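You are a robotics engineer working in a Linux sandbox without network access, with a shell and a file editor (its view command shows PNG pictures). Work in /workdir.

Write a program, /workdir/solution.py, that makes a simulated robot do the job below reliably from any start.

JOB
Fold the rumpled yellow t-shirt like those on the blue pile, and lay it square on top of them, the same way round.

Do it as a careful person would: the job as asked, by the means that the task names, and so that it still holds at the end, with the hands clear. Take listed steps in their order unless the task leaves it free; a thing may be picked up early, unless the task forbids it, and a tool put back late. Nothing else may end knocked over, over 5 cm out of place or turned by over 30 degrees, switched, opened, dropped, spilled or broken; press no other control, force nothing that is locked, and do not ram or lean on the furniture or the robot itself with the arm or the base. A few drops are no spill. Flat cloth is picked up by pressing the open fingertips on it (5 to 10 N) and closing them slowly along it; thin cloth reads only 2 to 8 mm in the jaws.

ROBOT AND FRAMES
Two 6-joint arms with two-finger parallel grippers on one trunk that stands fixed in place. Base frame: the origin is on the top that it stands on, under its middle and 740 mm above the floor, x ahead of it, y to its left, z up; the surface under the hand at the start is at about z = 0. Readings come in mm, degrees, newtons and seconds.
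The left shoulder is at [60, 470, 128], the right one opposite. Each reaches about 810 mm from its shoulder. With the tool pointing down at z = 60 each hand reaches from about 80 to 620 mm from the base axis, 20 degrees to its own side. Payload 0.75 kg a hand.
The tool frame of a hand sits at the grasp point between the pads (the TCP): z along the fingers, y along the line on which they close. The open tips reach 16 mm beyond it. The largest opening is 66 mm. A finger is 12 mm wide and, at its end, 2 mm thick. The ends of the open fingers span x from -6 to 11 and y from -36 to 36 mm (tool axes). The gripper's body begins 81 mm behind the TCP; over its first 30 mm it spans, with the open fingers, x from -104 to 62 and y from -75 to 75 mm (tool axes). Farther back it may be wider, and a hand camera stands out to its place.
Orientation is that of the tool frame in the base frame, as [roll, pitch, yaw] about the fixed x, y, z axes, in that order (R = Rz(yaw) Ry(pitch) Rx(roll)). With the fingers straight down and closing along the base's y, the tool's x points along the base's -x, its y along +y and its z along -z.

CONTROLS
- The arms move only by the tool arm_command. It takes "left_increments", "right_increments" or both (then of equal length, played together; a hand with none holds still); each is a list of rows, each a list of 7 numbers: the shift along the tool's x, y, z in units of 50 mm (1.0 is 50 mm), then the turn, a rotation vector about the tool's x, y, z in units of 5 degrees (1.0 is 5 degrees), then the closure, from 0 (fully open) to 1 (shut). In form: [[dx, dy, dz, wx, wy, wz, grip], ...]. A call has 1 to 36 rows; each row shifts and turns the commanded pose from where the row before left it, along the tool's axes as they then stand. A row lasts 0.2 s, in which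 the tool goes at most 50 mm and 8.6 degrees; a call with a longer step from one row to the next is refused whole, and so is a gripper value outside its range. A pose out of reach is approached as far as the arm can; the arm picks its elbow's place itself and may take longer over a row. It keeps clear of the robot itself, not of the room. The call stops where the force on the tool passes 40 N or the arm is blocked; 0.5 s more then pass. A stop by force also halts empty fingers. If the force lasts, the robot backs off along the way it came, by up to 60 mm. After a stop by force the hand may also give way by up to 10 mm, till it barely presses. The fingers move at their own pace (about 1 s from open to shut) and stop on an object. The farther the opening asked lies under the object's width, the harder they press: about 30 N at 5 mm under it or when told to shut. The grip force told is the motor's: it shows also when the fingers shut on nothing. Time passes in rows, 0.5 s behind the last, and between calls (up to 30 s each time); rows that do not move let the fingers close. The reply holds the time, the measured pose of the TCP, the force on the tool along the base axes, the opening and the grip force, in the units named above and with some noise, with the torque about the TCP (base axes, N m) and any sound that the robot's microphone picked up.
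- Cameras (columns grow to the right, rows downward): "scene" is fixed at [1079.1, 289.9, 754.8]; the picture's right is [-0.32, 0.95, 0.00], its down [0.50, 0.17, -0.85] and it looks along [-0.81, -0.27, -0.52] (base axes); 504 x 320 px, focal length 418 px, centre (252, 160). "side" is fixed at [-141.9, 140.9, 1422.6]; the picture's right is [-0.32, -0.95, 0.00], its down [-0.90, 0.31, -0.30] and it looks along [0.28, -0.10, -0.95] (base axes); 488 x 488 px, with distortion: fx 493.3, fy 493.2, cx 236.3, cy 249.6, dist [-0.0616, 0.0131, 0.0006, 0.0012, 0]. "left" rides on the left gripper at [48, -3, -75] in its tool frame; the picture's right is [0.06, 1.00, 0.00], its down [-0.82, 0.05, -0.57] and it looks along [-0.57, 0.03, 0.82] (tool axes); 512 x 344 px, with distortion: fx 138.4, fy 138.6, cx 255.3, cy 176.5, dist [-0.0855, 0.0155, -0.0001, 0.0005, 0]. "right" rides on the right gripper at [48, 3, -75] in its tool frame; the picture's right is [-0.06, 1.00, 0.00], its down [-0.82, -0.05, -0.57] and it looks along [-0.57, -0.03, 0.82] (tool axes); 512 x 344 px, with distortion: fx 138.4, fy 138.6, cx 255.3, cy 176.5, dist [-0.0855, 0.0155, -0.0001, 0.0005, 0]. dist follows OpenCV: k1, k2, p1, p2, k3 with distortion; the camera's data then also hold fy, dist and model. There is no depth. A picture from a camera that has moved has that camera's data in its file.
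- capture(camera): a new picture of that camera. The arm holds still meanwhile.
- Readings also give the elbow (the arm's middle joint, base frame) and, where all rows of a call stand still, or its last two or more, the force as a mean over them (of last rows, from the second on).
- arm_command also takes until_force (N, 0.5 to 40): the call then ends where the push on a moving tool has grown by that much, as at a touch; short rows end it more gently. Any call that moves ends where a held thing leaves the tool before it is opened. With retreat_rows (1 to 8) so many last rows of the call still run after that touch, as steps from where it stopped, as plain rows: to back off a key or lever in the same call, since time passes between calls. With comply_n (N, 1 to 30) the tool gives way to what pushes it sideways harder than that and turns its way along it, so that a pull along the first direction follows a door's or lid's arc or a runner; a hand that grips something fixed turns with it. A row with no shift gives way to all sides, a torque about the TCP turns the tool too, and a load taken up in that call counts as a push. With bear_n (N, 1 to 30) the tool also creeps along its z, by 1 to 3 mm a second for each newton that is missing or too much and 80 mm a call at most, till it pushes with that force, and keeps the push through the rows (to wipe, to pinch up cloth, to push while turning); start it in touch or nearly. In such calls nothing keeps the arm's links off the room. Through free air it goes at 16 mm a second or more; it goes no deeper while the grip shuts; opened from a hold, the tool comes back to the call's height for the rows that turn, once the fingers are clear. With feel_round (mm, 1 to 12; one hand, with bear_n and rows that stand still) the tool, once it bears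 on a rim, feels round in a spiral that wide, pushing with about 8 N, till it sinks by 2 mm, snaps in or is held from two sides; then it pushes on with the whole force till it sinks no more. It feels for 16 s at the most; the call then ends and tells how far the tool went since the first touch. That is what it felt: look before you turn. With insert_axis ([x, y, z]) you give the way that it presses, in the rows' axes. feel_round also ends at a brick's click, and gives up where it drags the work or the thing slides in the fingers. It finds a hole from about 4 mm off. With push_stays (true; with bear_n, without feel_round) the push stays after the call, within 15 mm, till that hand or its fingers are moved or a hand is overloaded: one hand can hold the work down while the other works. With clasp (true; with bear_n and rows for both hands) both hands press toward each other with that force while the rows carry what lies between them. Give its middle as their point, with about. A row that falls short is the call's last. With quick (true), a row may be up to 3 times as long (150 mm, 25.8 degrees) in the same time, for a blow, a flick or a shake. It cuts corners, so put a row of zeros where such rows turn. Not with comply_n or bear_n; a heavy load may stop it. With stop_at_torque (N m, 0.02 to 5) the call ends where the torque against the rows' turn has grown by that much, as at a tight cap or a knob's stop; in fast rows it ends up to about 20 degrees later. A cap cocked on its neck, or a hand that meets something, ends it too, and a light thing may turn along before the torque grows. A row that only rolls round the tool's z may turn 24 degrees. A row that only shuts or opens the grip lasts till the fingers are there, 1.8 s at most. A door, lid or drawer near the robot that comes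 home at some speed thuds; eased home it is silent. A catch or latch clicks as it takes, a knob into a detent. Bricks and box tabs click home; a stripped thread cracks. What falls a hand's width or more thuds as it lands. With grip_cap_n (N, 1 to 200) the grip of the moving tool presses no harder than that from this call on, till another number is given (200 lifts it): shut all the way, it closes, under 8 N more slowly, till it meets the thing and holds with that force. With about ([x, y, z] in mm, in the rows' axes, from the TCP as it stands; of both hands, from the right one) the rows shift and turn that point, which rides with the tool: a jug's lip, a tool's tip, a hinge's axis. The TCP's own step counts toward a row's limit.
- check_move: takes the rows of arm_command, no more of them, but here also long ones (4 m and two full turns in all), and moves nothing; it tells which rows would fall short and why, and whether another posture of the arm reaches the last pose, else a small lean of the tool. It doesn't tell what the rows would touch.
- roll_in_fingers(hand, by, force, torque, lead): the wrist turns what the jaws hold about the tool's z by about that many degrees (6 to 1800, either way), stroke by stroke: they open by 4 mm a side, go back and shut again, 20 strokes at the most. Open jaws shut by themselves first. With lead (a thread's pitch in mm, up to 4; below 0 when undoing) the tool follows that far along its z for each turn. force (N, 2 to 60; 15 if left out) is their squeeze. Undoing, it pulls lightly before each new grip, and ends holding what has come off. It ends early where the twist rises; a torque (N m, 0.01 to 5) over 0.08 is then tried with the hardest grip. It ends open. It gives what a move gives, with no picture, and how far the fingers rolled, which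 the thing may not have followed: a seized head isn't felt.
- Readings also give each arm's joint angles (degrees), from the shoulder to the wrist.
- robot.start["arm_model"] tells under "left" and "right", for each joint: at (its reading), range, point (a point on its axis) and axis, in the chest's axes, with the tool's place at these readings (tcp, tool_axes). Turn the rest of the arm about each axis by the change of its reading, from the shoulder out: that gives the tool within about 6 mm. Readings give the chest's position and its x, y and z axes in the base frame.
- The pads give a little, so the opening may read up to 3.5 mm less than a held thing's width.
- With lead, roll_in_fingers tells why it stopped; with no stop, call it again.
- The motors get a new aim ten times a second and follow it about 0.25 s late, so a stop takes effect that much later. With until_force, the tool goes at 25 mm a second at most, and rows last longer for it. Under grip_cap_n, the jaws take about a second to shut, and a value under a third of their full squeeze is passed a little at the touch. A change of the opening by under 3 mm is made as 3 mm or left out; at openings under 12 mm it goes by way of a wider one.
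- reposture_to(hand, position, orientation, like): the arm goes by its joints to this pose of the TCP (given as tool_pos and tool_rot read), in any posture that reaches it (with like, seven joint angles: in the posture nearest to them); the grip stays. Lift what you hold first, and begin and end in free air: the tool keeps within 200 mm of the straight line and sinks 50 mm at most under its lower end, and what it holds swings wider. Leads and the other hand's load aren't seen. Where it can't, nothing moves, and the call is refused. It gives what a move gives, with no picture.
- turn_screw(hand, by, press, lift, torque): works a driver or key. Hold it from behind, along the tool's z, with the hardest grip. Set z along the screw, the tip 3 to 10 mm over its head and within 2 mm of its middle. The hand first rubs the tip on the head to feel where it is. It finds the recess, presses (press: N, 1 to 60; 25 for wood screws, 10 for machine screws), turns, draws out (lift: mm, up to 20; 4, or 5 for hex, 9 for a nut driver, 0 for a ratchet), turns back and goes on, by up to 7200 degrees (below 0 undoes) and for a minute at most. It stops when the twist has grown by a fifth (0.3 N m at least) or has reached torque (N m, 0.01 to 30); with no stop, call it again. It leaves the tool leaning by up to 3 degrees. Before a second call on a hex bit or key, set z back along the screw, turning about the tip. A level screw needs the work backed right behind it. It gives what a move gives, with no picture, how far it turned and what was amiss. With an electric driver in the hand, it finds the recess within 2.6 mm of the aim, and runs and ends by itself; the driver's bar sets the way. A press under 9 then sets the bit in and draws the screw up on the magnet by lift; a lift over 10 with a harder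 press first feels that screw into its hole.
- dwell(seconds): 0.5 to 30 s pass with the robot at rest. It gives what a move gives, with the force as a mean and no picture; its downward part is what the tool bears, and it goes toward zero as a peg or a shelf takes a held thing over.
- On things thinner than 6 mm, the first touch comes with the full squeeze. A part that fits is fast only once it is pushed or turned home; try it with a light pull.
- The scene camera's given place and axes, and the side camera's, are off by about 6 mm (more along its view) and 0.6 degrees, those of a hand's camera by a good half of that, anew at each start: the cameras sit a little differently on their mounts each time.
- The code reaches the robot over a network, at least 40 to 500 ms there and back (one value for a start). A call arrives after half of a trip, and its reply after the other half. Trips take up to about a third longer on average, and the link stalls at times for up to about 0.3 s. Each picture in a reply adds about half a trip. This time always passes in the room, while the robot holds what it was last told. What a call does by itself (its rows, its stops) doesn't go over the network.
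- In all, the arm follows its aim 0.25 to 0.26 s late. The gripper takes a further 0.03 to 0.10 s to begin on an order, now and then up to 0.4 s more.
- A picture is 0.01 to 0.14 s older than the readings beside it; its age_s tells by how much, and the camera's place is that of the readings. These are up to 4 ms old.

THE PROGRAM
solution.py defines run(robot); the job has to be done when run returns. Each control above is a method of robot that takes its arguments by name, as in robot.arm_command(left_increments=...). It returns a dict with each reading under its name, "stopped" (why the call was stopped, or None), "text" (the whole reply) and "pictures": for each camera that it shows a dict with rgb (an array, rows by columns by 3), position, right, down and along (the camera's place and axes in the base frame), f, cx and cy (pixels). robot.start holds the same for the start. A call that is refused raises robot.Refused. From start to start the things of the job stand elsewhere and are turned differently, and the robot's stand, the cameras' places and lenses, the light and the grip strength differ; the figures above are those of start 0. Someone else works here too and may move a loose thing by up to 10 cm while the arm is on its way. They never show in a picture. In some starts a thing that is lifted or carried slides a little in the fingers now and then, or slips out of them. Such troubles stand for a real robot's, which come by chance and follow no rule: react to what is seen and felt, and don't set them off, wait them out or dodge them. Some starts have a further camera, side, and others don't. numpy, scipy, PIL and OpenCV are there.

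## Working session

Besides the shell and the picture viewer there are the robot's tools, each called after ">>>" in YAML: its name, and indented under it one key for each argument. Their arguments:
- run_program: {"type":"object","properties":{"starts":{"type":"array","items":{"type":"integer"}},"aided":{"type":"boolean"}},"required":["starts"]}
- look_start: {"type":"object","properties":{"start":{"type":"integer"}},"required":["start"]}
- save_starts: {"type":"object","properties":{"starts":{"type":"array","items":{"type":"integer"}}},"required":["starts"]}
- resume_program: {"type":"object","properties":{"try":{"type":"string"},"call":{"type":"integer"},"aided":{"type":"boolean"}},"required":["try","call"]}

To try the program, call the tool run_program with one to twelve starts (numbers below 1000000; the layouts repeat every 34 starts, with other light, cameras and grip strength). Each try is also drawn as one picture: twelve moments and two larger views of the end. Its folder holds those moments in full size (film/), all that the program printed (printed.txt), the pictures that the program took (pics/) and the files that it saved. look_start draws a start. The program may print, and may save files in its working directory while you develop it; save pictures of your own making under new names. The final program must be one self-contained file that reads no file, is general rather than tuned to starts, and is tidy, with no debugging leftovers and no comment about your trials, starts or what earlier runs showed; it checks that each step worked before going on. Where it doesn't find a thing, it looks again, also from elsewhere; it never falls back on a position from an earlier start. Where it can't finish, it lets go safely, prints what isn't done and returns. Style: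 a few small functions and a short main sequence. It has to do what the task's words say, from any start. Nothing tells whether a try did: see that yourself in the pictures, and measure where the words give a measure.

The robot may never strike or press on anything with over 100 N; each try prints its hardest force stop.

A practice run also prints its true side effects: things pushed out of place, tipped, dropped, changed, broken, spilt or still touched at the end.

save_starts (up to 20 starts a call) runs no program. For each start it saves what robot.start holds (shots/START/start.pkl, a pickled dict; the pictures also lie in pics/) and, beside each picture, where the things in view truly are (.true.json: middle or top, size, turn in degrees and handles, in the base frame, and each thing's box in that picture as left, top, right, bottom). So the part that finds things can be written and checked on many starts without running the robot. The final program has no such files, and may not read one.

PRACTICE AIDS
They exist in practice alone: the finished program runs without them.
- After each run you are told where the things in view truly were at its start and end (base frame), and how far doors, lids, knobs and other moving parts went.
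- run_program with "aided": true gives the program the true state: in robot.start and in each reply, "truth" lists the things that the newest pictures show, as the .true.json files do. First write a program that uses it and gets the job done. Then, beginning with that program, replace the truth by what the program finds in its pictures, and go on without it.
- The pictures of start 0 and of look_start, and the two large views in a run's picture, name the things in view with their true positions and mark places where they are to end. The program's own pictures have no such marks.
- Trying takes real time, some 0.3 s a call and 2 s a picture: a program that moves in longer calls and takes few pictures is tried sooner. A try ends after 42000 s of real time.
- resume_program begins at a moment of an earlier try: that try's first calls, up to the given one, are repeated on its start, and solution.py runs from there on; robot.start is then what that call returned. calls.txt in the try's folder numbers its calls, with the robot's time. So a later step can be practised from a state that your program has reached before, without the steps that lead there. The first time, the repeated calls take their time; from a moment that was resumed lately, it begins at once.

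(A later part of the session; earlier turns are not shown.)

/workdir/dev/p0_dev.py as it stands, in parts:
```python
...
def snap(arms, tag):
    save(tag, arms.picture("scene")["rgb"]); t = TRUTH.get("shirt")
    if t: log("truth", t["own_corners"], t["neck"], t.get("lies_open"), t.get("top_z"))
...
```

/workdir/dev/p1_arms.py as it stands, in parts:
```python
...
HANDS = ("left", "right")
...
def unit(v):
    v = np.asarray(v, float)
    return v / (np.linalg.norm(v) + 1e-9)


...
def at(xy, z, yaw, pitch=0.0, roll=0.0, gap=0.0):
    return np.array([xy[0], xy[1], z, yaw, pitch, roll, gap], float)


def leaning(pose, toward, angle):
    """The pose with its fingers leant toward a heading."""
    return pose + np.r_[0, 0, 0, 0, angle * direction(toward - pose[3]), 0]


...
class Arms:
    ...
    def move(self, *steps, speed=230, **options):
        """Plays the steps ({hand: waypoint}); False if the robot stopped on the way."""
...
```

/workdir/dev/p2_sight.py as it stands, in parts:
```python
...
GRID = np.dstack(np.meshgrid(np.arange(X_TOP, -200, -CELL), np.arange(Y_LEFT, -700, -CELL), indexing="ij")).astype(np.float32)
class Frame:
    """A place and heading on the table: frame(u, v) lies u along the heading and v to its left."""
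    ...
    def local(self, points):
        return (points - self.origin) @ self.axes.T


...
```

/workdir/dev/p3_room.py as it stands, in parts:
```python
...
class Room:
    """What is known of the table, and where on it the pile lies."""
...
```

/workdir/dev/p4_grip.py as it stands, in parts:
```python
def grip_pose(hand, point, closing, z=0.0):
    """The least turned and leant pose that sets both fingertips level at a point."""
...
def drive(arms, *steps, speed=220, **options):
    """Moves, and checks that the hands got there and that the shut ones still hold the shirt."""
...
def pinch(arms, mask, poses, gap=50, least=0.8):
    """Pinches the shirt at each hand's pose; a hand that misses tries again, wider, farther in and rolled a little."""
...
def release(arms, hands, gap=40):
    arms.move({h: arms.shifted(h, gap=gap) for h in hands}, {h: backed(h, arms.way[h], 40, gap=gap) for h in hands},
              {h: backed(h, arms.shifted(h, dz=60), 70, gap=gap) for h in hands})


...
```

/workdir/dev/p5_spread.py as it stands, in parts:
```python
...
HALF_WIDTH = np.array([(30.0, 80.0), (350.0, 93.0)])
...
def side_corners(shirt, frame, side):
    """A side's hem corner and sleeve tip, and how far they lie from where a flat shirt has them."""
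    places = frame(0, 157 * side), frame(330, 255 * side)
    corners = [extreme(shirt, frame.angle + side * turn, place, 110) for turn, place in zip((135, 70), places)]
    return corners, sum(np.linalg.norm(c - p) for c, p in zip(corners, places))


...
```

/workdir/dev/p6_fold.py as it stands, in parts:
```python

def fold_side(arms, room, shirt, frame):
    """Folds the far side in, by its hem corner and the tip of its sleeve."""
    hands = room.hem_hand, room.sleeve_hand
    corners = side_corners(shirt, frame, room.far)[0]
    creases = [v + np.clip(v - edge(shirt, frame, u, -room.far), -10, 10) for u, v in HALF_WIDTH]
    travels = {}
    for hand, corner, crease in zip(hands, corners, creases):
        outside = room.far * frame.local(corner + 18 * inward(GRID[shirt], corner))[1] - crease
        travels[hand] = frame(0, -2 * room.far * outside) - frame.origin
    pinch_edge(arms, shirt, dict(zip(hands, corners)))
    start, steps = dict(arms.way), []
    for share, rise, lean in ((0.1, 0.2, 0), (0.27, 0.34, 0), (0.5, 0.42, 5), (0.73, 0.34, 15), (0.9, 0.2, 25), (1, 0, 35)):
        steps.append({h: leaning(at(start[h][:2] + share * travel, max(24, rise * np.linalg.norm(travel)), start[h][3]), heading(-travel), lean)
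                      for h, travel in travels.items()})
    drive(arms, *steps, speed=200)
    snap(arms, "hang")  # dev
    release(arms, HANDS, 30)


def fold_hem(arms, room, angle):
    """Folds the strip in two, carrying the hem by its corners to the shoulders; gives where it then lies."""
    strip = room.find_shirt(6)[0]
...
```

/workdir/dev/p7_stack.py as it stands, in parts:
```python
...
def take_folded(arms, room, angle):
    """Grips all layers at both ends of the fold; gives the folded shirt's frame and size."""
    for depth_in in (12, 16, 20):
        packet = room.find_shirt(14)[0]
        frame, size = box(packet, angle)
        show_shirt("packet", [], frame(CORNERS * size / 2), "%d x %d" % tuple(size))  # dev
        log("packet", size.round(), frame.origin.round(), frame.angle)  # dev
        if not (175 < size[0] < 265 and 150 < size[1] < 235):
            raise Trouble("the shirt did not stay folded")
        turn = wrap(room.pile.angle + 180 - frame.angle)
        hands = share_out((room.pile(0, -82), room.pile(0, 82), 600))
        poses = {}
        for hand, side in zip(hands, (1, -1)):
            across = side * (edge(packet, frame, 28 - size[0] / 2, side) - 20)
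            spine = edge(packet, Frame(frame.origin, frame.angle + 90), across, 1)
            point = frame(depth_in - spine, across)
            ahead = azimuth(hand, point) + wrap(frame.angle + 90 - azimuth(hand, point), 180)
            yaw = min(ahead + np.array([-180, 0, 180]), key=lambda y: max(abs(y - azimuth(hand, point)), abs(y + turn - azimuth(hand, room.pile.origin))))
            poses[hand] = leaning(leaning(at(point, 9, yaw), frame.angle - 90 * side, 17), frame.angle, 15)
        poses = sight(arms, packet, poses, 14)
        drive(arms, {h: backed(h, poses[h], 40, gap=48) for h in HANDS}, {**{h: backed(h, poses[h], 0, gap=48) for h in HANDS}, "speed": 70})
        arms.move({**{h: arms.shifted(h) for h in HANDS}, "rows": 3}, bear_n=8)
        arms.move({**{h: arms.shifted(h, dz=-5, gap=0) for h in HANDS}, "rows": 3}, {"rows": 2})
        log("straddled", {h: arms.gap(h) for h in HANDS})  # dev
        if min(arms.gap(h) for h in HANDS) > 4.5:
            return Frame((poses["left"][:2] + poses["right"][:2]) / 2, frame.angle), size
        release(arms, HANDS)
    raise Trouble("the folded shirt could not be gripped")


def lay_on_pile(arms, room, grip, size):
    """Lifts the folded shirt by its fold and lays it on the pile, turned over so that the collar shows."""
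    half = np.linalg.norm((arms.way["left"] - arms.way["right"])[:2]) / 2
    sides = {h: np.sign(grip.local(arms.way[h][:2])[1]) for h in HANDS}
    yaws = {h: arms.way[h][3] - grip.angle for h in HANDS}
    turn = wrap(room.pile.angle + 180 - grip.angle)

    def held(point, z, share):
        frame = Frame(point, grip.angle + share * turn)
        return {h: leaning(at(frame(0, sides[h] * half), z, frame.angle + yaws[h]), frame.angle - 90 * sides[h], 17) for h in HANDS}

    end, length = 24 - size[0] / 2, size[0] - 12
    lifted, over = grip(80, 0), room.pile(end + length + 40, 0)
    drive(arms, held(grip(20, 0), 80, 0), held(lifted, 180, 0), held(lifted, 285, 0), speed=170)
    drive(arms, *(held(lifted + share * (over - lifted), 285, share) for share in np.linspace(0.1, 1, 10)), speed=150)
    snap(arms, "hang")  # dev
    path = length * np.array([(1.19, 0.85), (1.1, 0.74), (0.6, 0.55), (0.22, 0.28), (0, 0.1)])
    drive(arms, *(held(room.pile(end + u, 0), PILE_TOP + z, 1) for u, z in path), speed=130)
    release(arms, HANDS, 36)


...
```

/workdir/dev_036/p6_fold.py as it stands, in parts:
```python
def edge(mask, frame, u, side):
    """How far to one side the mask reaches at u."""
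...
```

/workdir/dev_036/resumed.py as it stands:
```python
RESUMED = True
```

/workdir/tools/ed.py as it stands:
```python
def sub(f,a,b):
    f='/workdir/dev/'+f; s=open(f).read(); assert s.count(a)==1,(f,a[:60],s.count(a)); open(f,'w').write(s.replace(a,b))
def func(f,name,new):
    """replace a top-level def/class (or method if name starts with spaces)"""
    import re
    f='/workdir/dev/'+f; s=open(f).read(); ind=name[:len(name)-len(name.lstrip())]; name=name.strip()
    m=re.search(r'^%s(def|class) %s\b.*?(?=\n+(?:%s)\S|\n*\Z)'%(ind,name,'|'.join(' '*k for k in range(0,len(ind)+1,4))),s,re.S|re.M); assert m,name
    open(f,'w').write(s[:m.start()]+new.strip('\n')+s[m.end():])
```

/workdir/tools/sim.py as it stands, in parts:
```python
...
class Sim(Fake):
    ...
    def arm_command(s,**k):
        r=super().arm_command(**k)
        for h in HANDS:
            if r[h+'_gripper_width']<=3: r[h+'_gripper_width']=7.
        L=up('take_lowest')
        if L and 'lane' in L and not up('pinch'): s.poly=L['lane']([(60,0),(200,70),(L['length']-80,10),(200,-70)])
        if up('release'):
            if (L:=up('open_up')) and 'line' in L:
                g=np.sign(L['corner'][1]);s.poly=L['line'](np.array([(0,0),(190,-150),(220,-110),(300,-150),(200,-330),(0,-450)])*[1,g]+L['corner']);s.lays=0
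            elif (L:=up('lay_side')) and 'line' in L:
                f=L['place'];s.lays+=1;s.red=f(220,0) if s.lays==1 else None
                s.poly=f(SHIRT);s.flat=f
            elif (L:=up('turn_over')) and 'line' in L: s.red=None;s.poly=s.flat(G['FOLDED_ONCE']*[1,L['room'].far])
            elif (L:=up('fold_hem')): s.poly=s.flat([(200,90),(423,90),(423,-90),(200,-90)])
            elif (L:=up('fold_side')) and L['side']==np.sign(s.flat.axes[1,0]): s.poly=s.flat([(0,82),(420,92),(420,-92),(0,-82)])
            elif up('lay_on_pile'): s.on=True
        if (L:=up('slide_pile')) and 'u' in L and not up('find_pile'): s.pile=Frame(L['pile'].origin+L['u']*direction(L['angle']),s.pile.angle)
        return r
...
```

View /workdir/view/a.png

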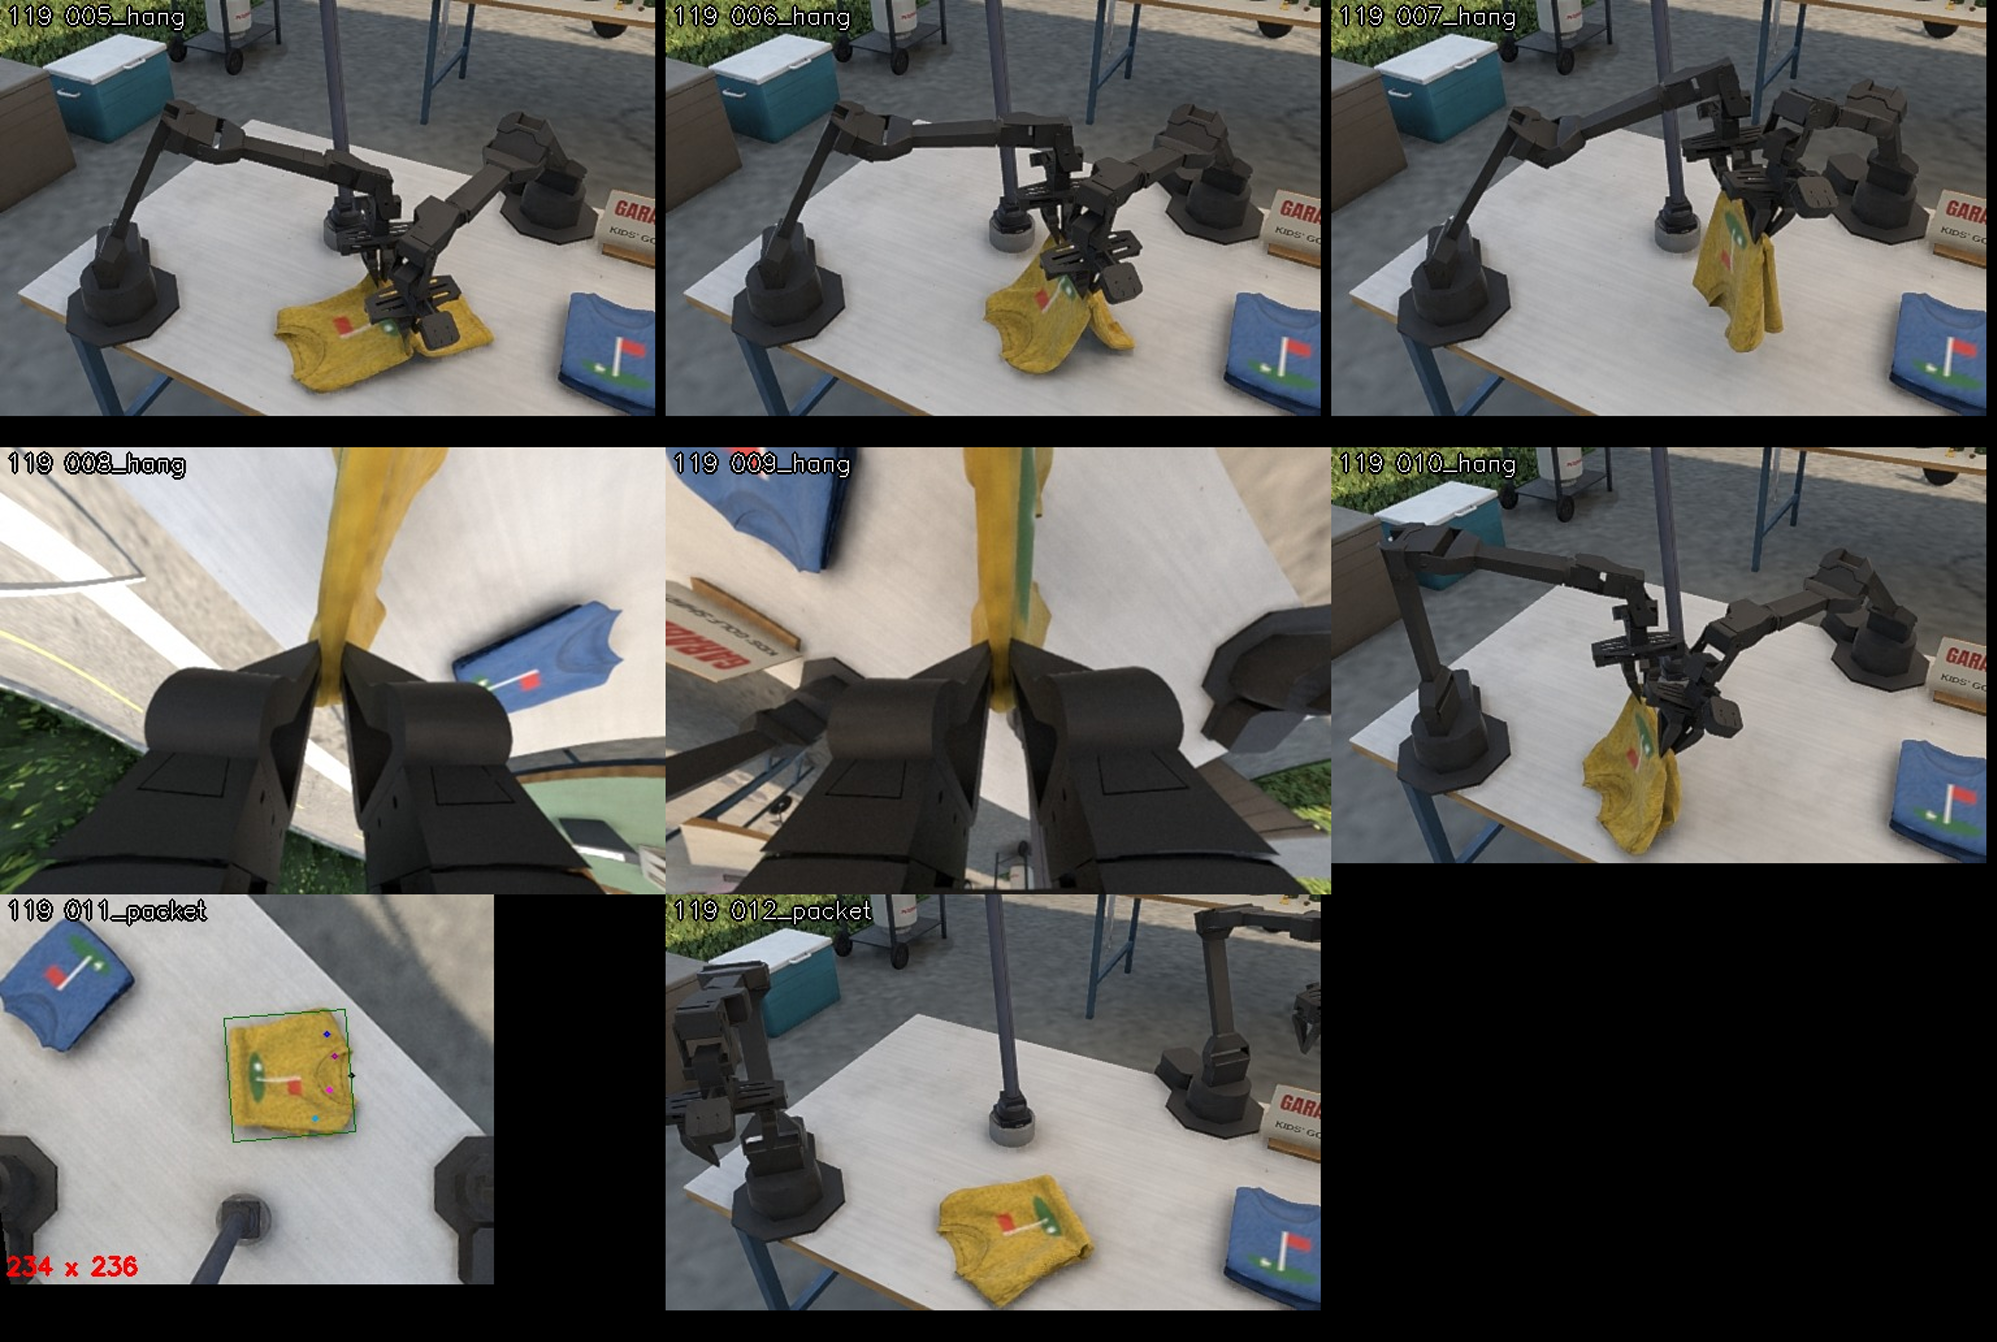

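```bash
cd /workdir; grep -B2 "strip \[\|packet \[" runs/033*/log.txt runs/035_start2/log.txt | grep -v saved | cut -c1-220; grep "laid \[" runs/035_start2/log.txt | cut -c1-420; ls runs/033*/ | tr '\n' ' '; ls runs/040*/pics | grep png | tr '\n' ' '
```

```text
runs/033_start119/log.txt-[  181] truth [[265.0, 204.0, 27.0], [343.0, 201.0, 28.0], [299.0, -114.0, 21.0], [231.0, -84.0, 19.0]] [256.0, -199.0, 3.0] 0.5 40.0
runs/033_start119/log.txt:[  181] strip [417. 194.] [273.  11.] 263.60559844970703
--
runs/033_start119/log.txt-[  317] truth [[270.0, -170.0, 45.0], [300.0, -166.0, 48.0], [299.0, -116.0, 13.0], [236.0, -82.0, 15.0]] [252.0, -194.0, 3.0] 0.26 56.0
runs/033_start119/log.txt:[  317] packet [199. 206.] [263. -95.] 261.2538375854492
--
runs/033_start119/log.txt-[  373] truth [[272.0, -166.0, 45.0], [313.0, -165.0, 48.0], [300.0, -113.0, 14.0], [237.0, -81.0, 14.0]] [255.0, -192.0, 3.0] 0.26 54.0
runs/033_start119/log.txt:[  373] packet [202. 210.] [266. -92.] 261.6743469238281
--
runs/033_start119/log.txt-[  431] truth [[275.0, -165.0, 44.0], [317.0, -163.0, 48.0], [301.0, -110.0, 14.0], [238.0, -79.0, 14.0]] [258.0, -190.0, 3.0] 0.26 54.0
runs/033_start119/log.txt:[  431] packet [201. 209.] [266. -89.] 263.04703521728516
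--
runs/035_start2/log.txt-[ 2646] truth [[257.0, -196.0, 11.0], [161.0, -156.0, 5.0], [201.0, 152.0, 29.0], [257.0, 125.0, 30.0]] [243.0, 222.0, 2.0] 0.54 36.0
runs/035_start2/log.txt:[ 2646] strip [418. 196.] [230.  17.] 88.60282135009766
--
runs/035_start2/log.txt-[ 2847] truth [[295.0, 95.0, 36.0], [179.0, 151.0, 44.0], [201.0, 153.0, 16.0], [256.0, 131.0, 17.0]] [241.0, 220.0, 2.0] 0.28 51.0
runs/035_start2/log.txt:[ 2847] packet [211. 218.] [229. 120.] 88.60282135009766
[ 3283] laid [-6. -5.] [220. 209.] 6 {'shirt': {'name': 'yellow t-shirt', 'centre': [215.0, -241.0, 55.0], 'corners': [[352.0, -204.0, 51.0], [185.0, -97.0, 45.0], [95.0, -247.0, 68.0], [248.0, -353.0, 49.0]], 'top_z': 89.0, 'own_corners': [[210.0, -134.0, 47.0], [335.0, -265.0, 17.0], [252.0, -218.0, 56.0], [221.0, -211.0, 46.0]], 'lies_open': 0.31, 'neck': [267.0, -132.0, 43.0]}, 'pile': {'name': 'folded blue t-shi
calls.txt d001_state.jpg d002_sight.jpg d003_sight.jpg d004_sight.jpg d005_sight.jpg d006_sight.jpg d007_sight.jpg d008_sight.jpg d009_strip.jpg d010_sight.jpg d011_sight.jpg d012_packet.jpg d013_sight.jpg d014_sight.jpg d015_packet.jpg d016_sight.jpg d017_sight.jpg d018_packet.jpg d019_sight.jpg d020_sight.jpg d021_state.jpg d022_sight.jpg d023_sight.jpg d024_sight.jpg d025_hang.jpg d026_diag.jpg d027_sight.jpg d028_sight.jpg d029_sight.jpg d030_end.jpg film film.png log.txt pics printed.txt solution.py 113_side.png 114_scene.png 116_left.png 117_right.png 119_left.png 120_right.png 123_left.png 125_left.png 127_side.png 128_scene.png 130_right.png 132_left.png 133_right.png 138_scene.png 141_side.png 143_left.png 144_right.png 149_scene.png 152_left.png 154_left.png 163_left.png 166_left.png 168_side.png 170_left.png 171_right.png 178_scene.png 182_left.png 191_left.png 193_left.png 196_scene.png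 
```

```bash
cd /workdir && cat > tools/grid.py <<'E'
import cv2,sys,numpy as np
# grid.py height cols file:x0,y0,x1,y1 ...
H,C=int(sys.argv[1]),int(sys.argv[2]);S=[]
for a in sys.argv[3:]:
    f,b=a.split(':') if ':' in a else (a,'0,0,9999,9999');x0,y0,x1,y1=map(int,b.split(','));im=cv2.imread(f)[y0:y1,x0:x1]
    S.append(cv2.resize(im,(int(im.shape[1]*H/im.shape[0]),H),interpolation=cv2.INTER_CUBIC))
R=[np.hstack(S[i:i+C]) for i in range(0,len(S),C)];w=max(r.shape[1] for r in R)
cv2.imwrite('/workdir/view/a.png',np.vstack([np.pad(r,((0,0),(0,w-r.shape[1]),(0,0))) for r in R]))
E
P=runs/040_start119/pics; python tools/grid.py 400 3 $P/138_scene.png:170,170,400,310 $P/141_side.png:200,225,370,330 $P/144_right.png:100,0,412,344 $P/149_scene.png:200,190,360,300 $P/170_left.png:100,0,412,250 $P/171_right.png:100,0,412,250 $P/182_left.png:170,20,350,170 $P/193_left.png:100,0,420,220 runs/040*/film/10*.png:300,130,480,270 2>&1 || ls runs/040*/film
```

```text
[ WARN:0@0.088] global loadsave.cpp:275 findDecoder imread_('runs/040*/film/10*.png'): can't open/read file: check file path/integrity
Traceback (most recent call last):
  File "/workdir/tools/grid.py", line 5, in <module>
    f,b=a.split(':') if ':' in a else (a,'0,0,9999,9999');x0,y0,x1,y1=map(int,b.split(','));im=cv2.imread(f)[y0:y1,x0:x1]
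                                                                                               ~~~~~~~~~~~~~^^^^^^^^^^^^^
TypeError: 'NoneType' object is not subscriptable
00_149s.png
01_170s.png
02_180s.png
03_197s.png
04_216s.png
05_220s.png
06_241s.png
07_254s.png
08_282s.png
09_307s.png
10_323s.png
11_324s.png
```

```bash
cd /workdir && P=runs/040_start119/pics; python tools/grid.py 400 3 $P/138_scene.png:170,170,400,310 $P/141_side.png:200,225,370,330 $P/144_right.png:100,0,412,344 $P/149_scene.png:200,190,360,300 $P/170_left.png:100,0,412,250 $P/171_right.png:100,0,412,250 $P/182_left.png:170,20,350,170 $P/193_left.png:100,0,420,220 runs/040_start119/film/09_307s.png:300,130,480,270
```

```text
(no output)
```

View /workdir/view/a.png

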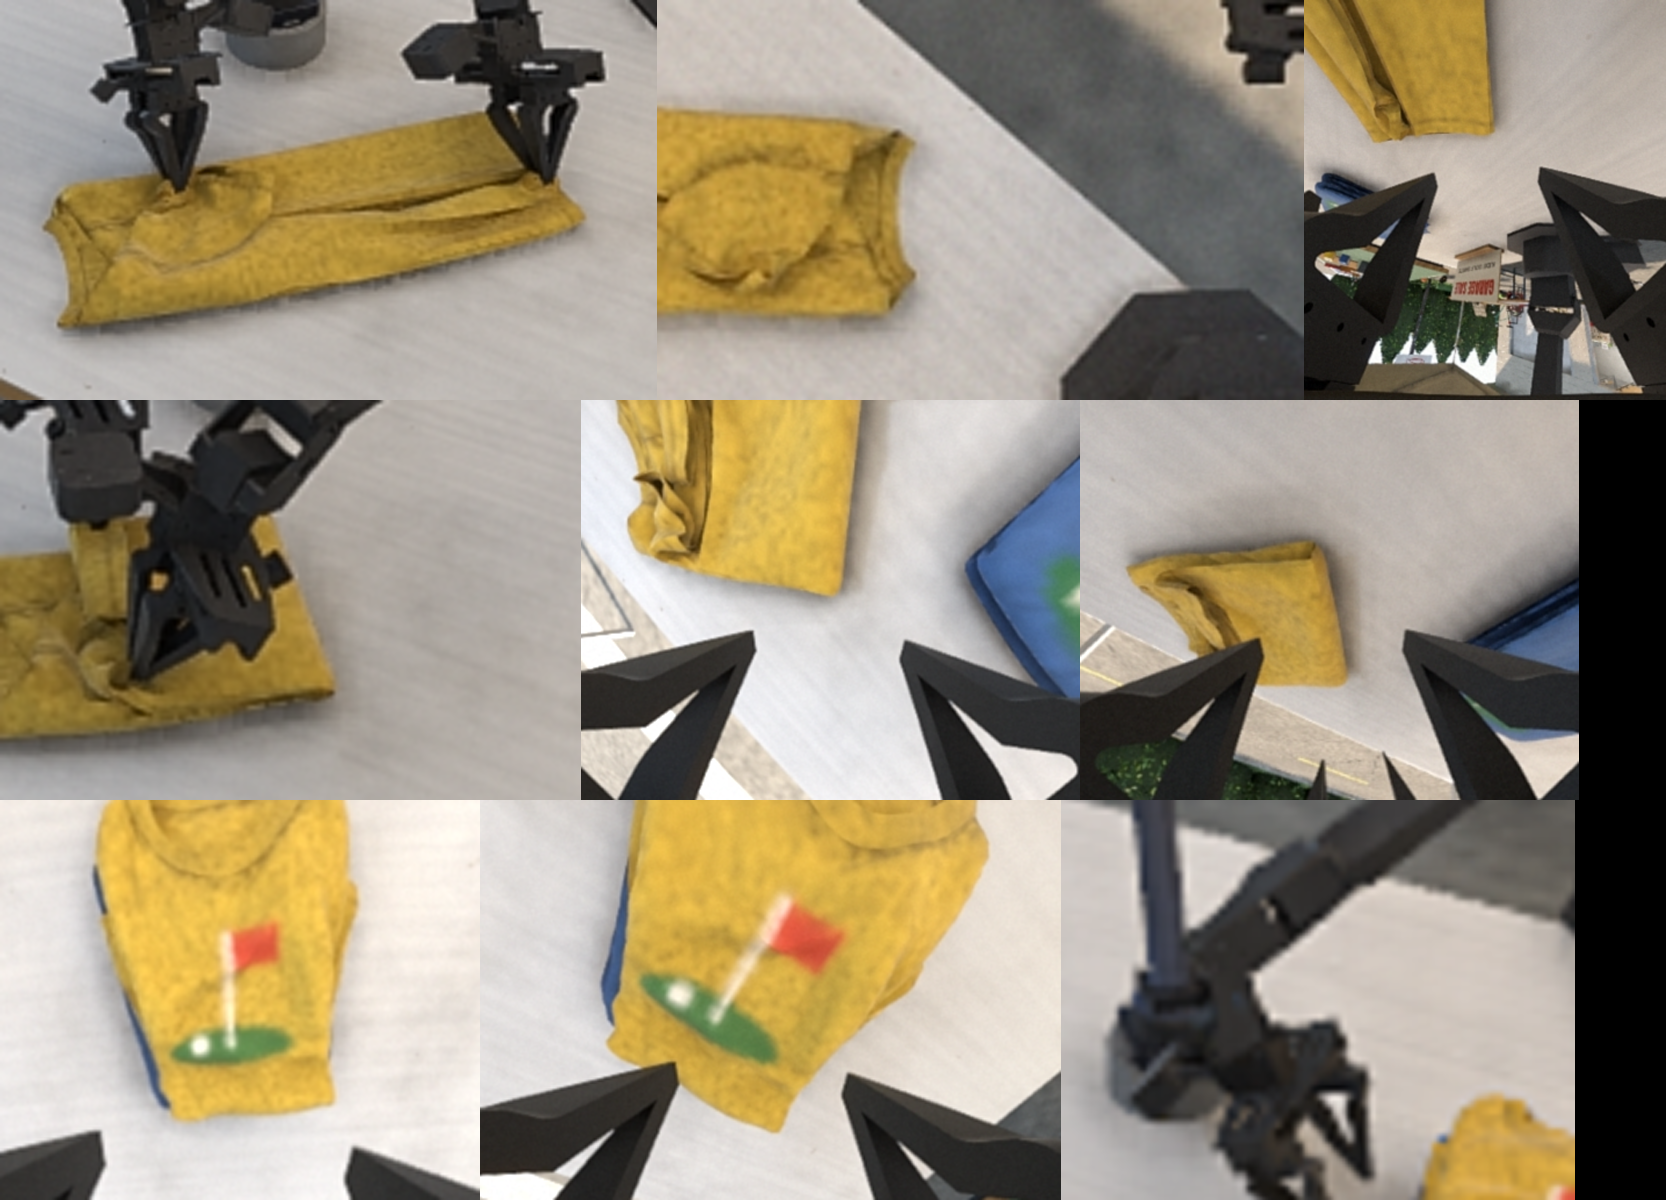

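```bash
cd /workdir && python - <<'E'
import sys; sys.path.insert(0,'tools')
from ed import *
func('p6_fold.py','fold_side','''
def fold_side(arms, room, shirt, frame):
    """Folds the far side in, by its hem corner and the tip of its sleeve, and strokes their edges down."""
    hands, far = (room.hem_hand, room.sleeve_hand), room.far
    tip = frame.local(side_corners(shirt, frame, far)[0][1])[0]
    grips = [(u, edge(shirt, frame, u, far) - 7) for u in (20, np.clip(tip, 310, 350) - 12)]
    creases = [v + np.clip(v - edge(shirt, frame, u, -far), -10, 10) for u, v in HALF_WIDTH]
    pinch(arms, shirt, {h: grip_pose(h, frame(u, far * v), frame.angle + 90) for h, (u, v) in zip(hands, grips)}, 36)
    travels = {h: frame(stretch, -2 * far * (v - 18 - crease)) - frame.origin
               for h, (_, v), crease, stretch in zip(hands, grips, creases, (-4, 14))}
    start = dict(arms.way)

    def over(share, rise, beyond=0, gap=0):
        return {h: at(start[h][:2] + share * travel + beyond * unit(travel), max(20, rise * np.linalg.norm(travel)), start[h][3], gap=gap)
                for h, travel in travels.items()}

    drive(arms, *(over(*p) for p in ((0.1, 0.2), (0.27, 0.35), (0.5, 0.43), (0.73, 0.35), (0.9, 0.2), (1, 0))), speed=200)
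    snap(arms, "hang")  # dev
    arms.move(over(1, 0, gap=24), over(1, 0, 40, 24), speed=100)
    release(arms, HANDS, 24)
''')
sub('p7_stack.py','''    def held(point, z, share):
        frame = Frame(point, grip.angle + share * turn)
        return {h: leaning(at(frame(0, sides[h] * half), z, frame.angle + yaws[h]), frame.angle - 90 * sides[h], 17) for h in HANDS}
''','''    def held(point, z, share, lean=0):
        frame = Frame(point, grip.angle + share * turn)
        poses = {h: at(frame(0, sides[h] * half), z, frame.angle + yaws[h]) for h in HANDS}
        return {h: leaning(leaning(poses[h], frame.angle - 90 * sides[h], 17), room.pile.angle, lean) for h in HANDS}
''')
sub('p7_stack.py','''PILE_TOP + z, 1) for u, z in path)''','''PILE_TOP + z, 1, max(35 - 0.2 * u, 0)) for u, z in path)''')
sub('p7_stack.py','''[:2]) / 2
    sides''','''[:2]) / 2 + 4
    sides''')
s=open('tools/sim.py').read().replace(" and L['side']==np.sign(s.flat.axes[1,0])","");open('tools/sim.py','w').write(s)
open('dev/resumed119.py','w').write('''
RESUMED = True
def _init(self, arms):
    self.arms, self.cameras = arms, ["side", "scene"]
    self.table = GRID[..., 0] - GRID[..., 1] < 640
    self.pile = Frame((441, 344), 136); self.hem_hand, self.sleeve_hand = HANDS; self.far = 1
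Room.__init__ = _init
''')
E
python tools/build.py && python tools/sim.py 17 | tail -3; python tools/build.py dev/resumed119.py
```

```text
1078 lines
 pile [442. 341.] [447. 339.] 136 None None
The shirt is folded and lies on the pile.
17 t=217
1085 lines
```

>>> resume_program:
  try: "037_start119"
  call: 85
  aided: true

```text
start 119: the program ran to its end; ended at 310 s after 65 calls; force stops 0; side effects: none; picture: runs/042_start119/film.png
truly, at the start (base frame, mm): yellow t-shirt middle [202.0, 60.0, 28.0], its own corners (two of the hem, then the upper outer ends) [[222.0, -2.0, 2.0], [278.0, 71.0, 2.0], [284.0, 111.0, 1.0], [158.0, -23.0, 1.0]], the middle of its top edge [162.0, 154.0, 2.0], 20% lying open; folded blue t-shirt middle [441.0, 344.0, 31.0], turned 46.0 degrees; folded blue t-shirt middle [448.0, 349.0, 10.0], turned 44.0 degrees; sale sign middle [262.0, 587.0, 71.0], turned 45.0 degrees
truly, at the end (base frame, mm): yellow t-shirt middle [451.0, 336.0, 56.0], its own corners (two of the hem, then the upper outer ends) [[371.0, 393.0, 43.0], [451.0, 437.0, 49.0], [396.0, 374.0, 50.0], [463.0, 416.0, 63.0]], the middle of its top edge [366.0, 412.0, 41.0], 27% lying open; sale sign middle [262.0, 587.0, 71.0], turned 45.0 degrees; folded blue t-shirt middle [442.0, 327.0, 31.0], turned 43.0 degrees; folded blue t-shirt middle [439.0, 325.0, 10.0], turned 40.0 degrees
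The shirt is folded and lies on the pile.
```

```bash
cd /workdir; grep -v " t=\|saved\|merged" runs/042*/log.txt | uniq -f2| cut -c1-460; R=runs/042_start119; set -- $R/d*hang.jpg; python tools/grid.py 400 3 $1:170,170,400,310 $(ls $R/d*strip.jpg):100,90,320,220 $2:200,190,360,300 $(ls $R/d*packet.jpg):170,90,320,220 $3:290,60,450,210 $(ls $R/d*laid.jpg):130,130,290,290 $(ls $R/pics/*left.png | tail -1):100,0,420,220 $(ls $R/d*end.jpg):380,190,504,320
```

```text
[    2] plan [212.5 187.5] -85 389
[    6] print 0
[    9] truth [[253.0, 158.0, 7.0], [385.0, 152.0, 2.0], [458.0, -182.0, 9.0], [300.0, -192.0, 13.0]] [216.0, -260.0, 2.0] 0.73 21.0
[   10] sight {'left': array([-5. , -2.5]), 'right': array([ -7.5, -12.5])}
[   36] closed {'left': 2.9, 'right': 2.3}
[   88] truth [[263.0, 160.0, 7.0], [307.0, 162.0, 21.0], [249.0, -171.0, 21.0], [312.0, -186.0, 9.0]] [230.0, -255.0, 2.0] 0.49 46.0
[  136] print 0
[  136] truth [[264.0, 160.0, 7.0], [288.0, 163.0, 20.0], [216.0, -175.0, 30.0], [312.0, -186.0, 8.0]] [230.0, -254.0, 2.0] 0.5 39.0
[  136] strip [425. 179.] [244. -39.] -91.54815673828125
[  140] truth [[264.0, 160.0, 7.0], [288.0, 163.0, 20.0], [216.0, -175.0, 30.0], [312.0, -186.0, 8.0]] [230.0, -254.0, 2.0] 0.5 39.0
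[  141] sight {'left': array([-5. , -2.5]), 'right': array([  0. , -17.5])}
[  186] closed {'left': 2.2, 'right': 2.5}
[  235] truth [[231.0, -132.0, 39.0], [288.0, -164.0, 34.0], [214.0, -182.0, 24.0], [311.0, -183.0, 5.0]] [230.0, -252.0, 2.0] 0.26 53.0
[  264] pile [439. 341.] [439. 341.] 135 [441.0, 344.0, 31.0] 46.0
[  283] pile [275. 169.] [275. 172.] 137 [278.0, 170.0, 31.0] 49.0
[  285] print 0
[  285] truth [[232.0, -134.0, 44.0], [274.0, -170.0, 43.0], [213.0, -182.0, 24.0], [311.0, -183.0, 5.0]] [230.0, -252.0, 2.0] 0.27 51.0
[  285] packet [218. 182.] [ 238. -142.] -90.0
[  288] truth [[232.0, -134.0, 44.0], [274.0, -170.0, 43.0], [213.0, -182.0, 24.0], [311.0, -183.0, 5.0]] [230.0, -252.0, 2.0] 0.27 51.0
[  289] sight {'left': array([-7.5, -5. ]), 'right': array([ -5., -15.])}
[  350] straddled {'left': 7.7, 'right': 6.7}
[  513] truth [[156.0, 295.0, 109.0], [224.0, 302.0, 132.0], [154.0, 301.0, 146.0], [212.0, 345.0, 166.0]] [151.0, 310.0, 88.0] 0.09 319.0
[  626] laid [ 5. -9.] [218. 188.] -2 {'shirt': {'name': 'yellow t-shirt', 'centre': [285.0, 178.0, 56.0], 'corners': [[278.0, 313.0, 46.0], [147.0, 173.0, 53.0], [292.0, 51.0, 61.0], [407.0, 168.0, 67.0]], 'top_z': 76.0, 'own_corners': [[200.0, 227.0, 43.0], [276.0, 278.0, 50.0], [227.0, 210.0, 50.0], [290.0, 258.0, 63.0]], 'lies_open': 0.27, 'neck': [194.0, 245.0, 42.0]}, 'pile': {'name': 'folded blue t-shirt', 'centre': [278.0, 170.0, 31.0], 'size': [18
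[  693] pile [445. 337.] [453. 337.] 133 [442.0, 327.0, 31.0] 43.0
[  695] truth [[371.0, 393.0, 43.0], [451.0, 437.0, 49.0], [396.0, 374.0, 50.0], [463.0, 416.0, 63.0]] [366.0, 412.0, 41.0] 0.27 76.0
```

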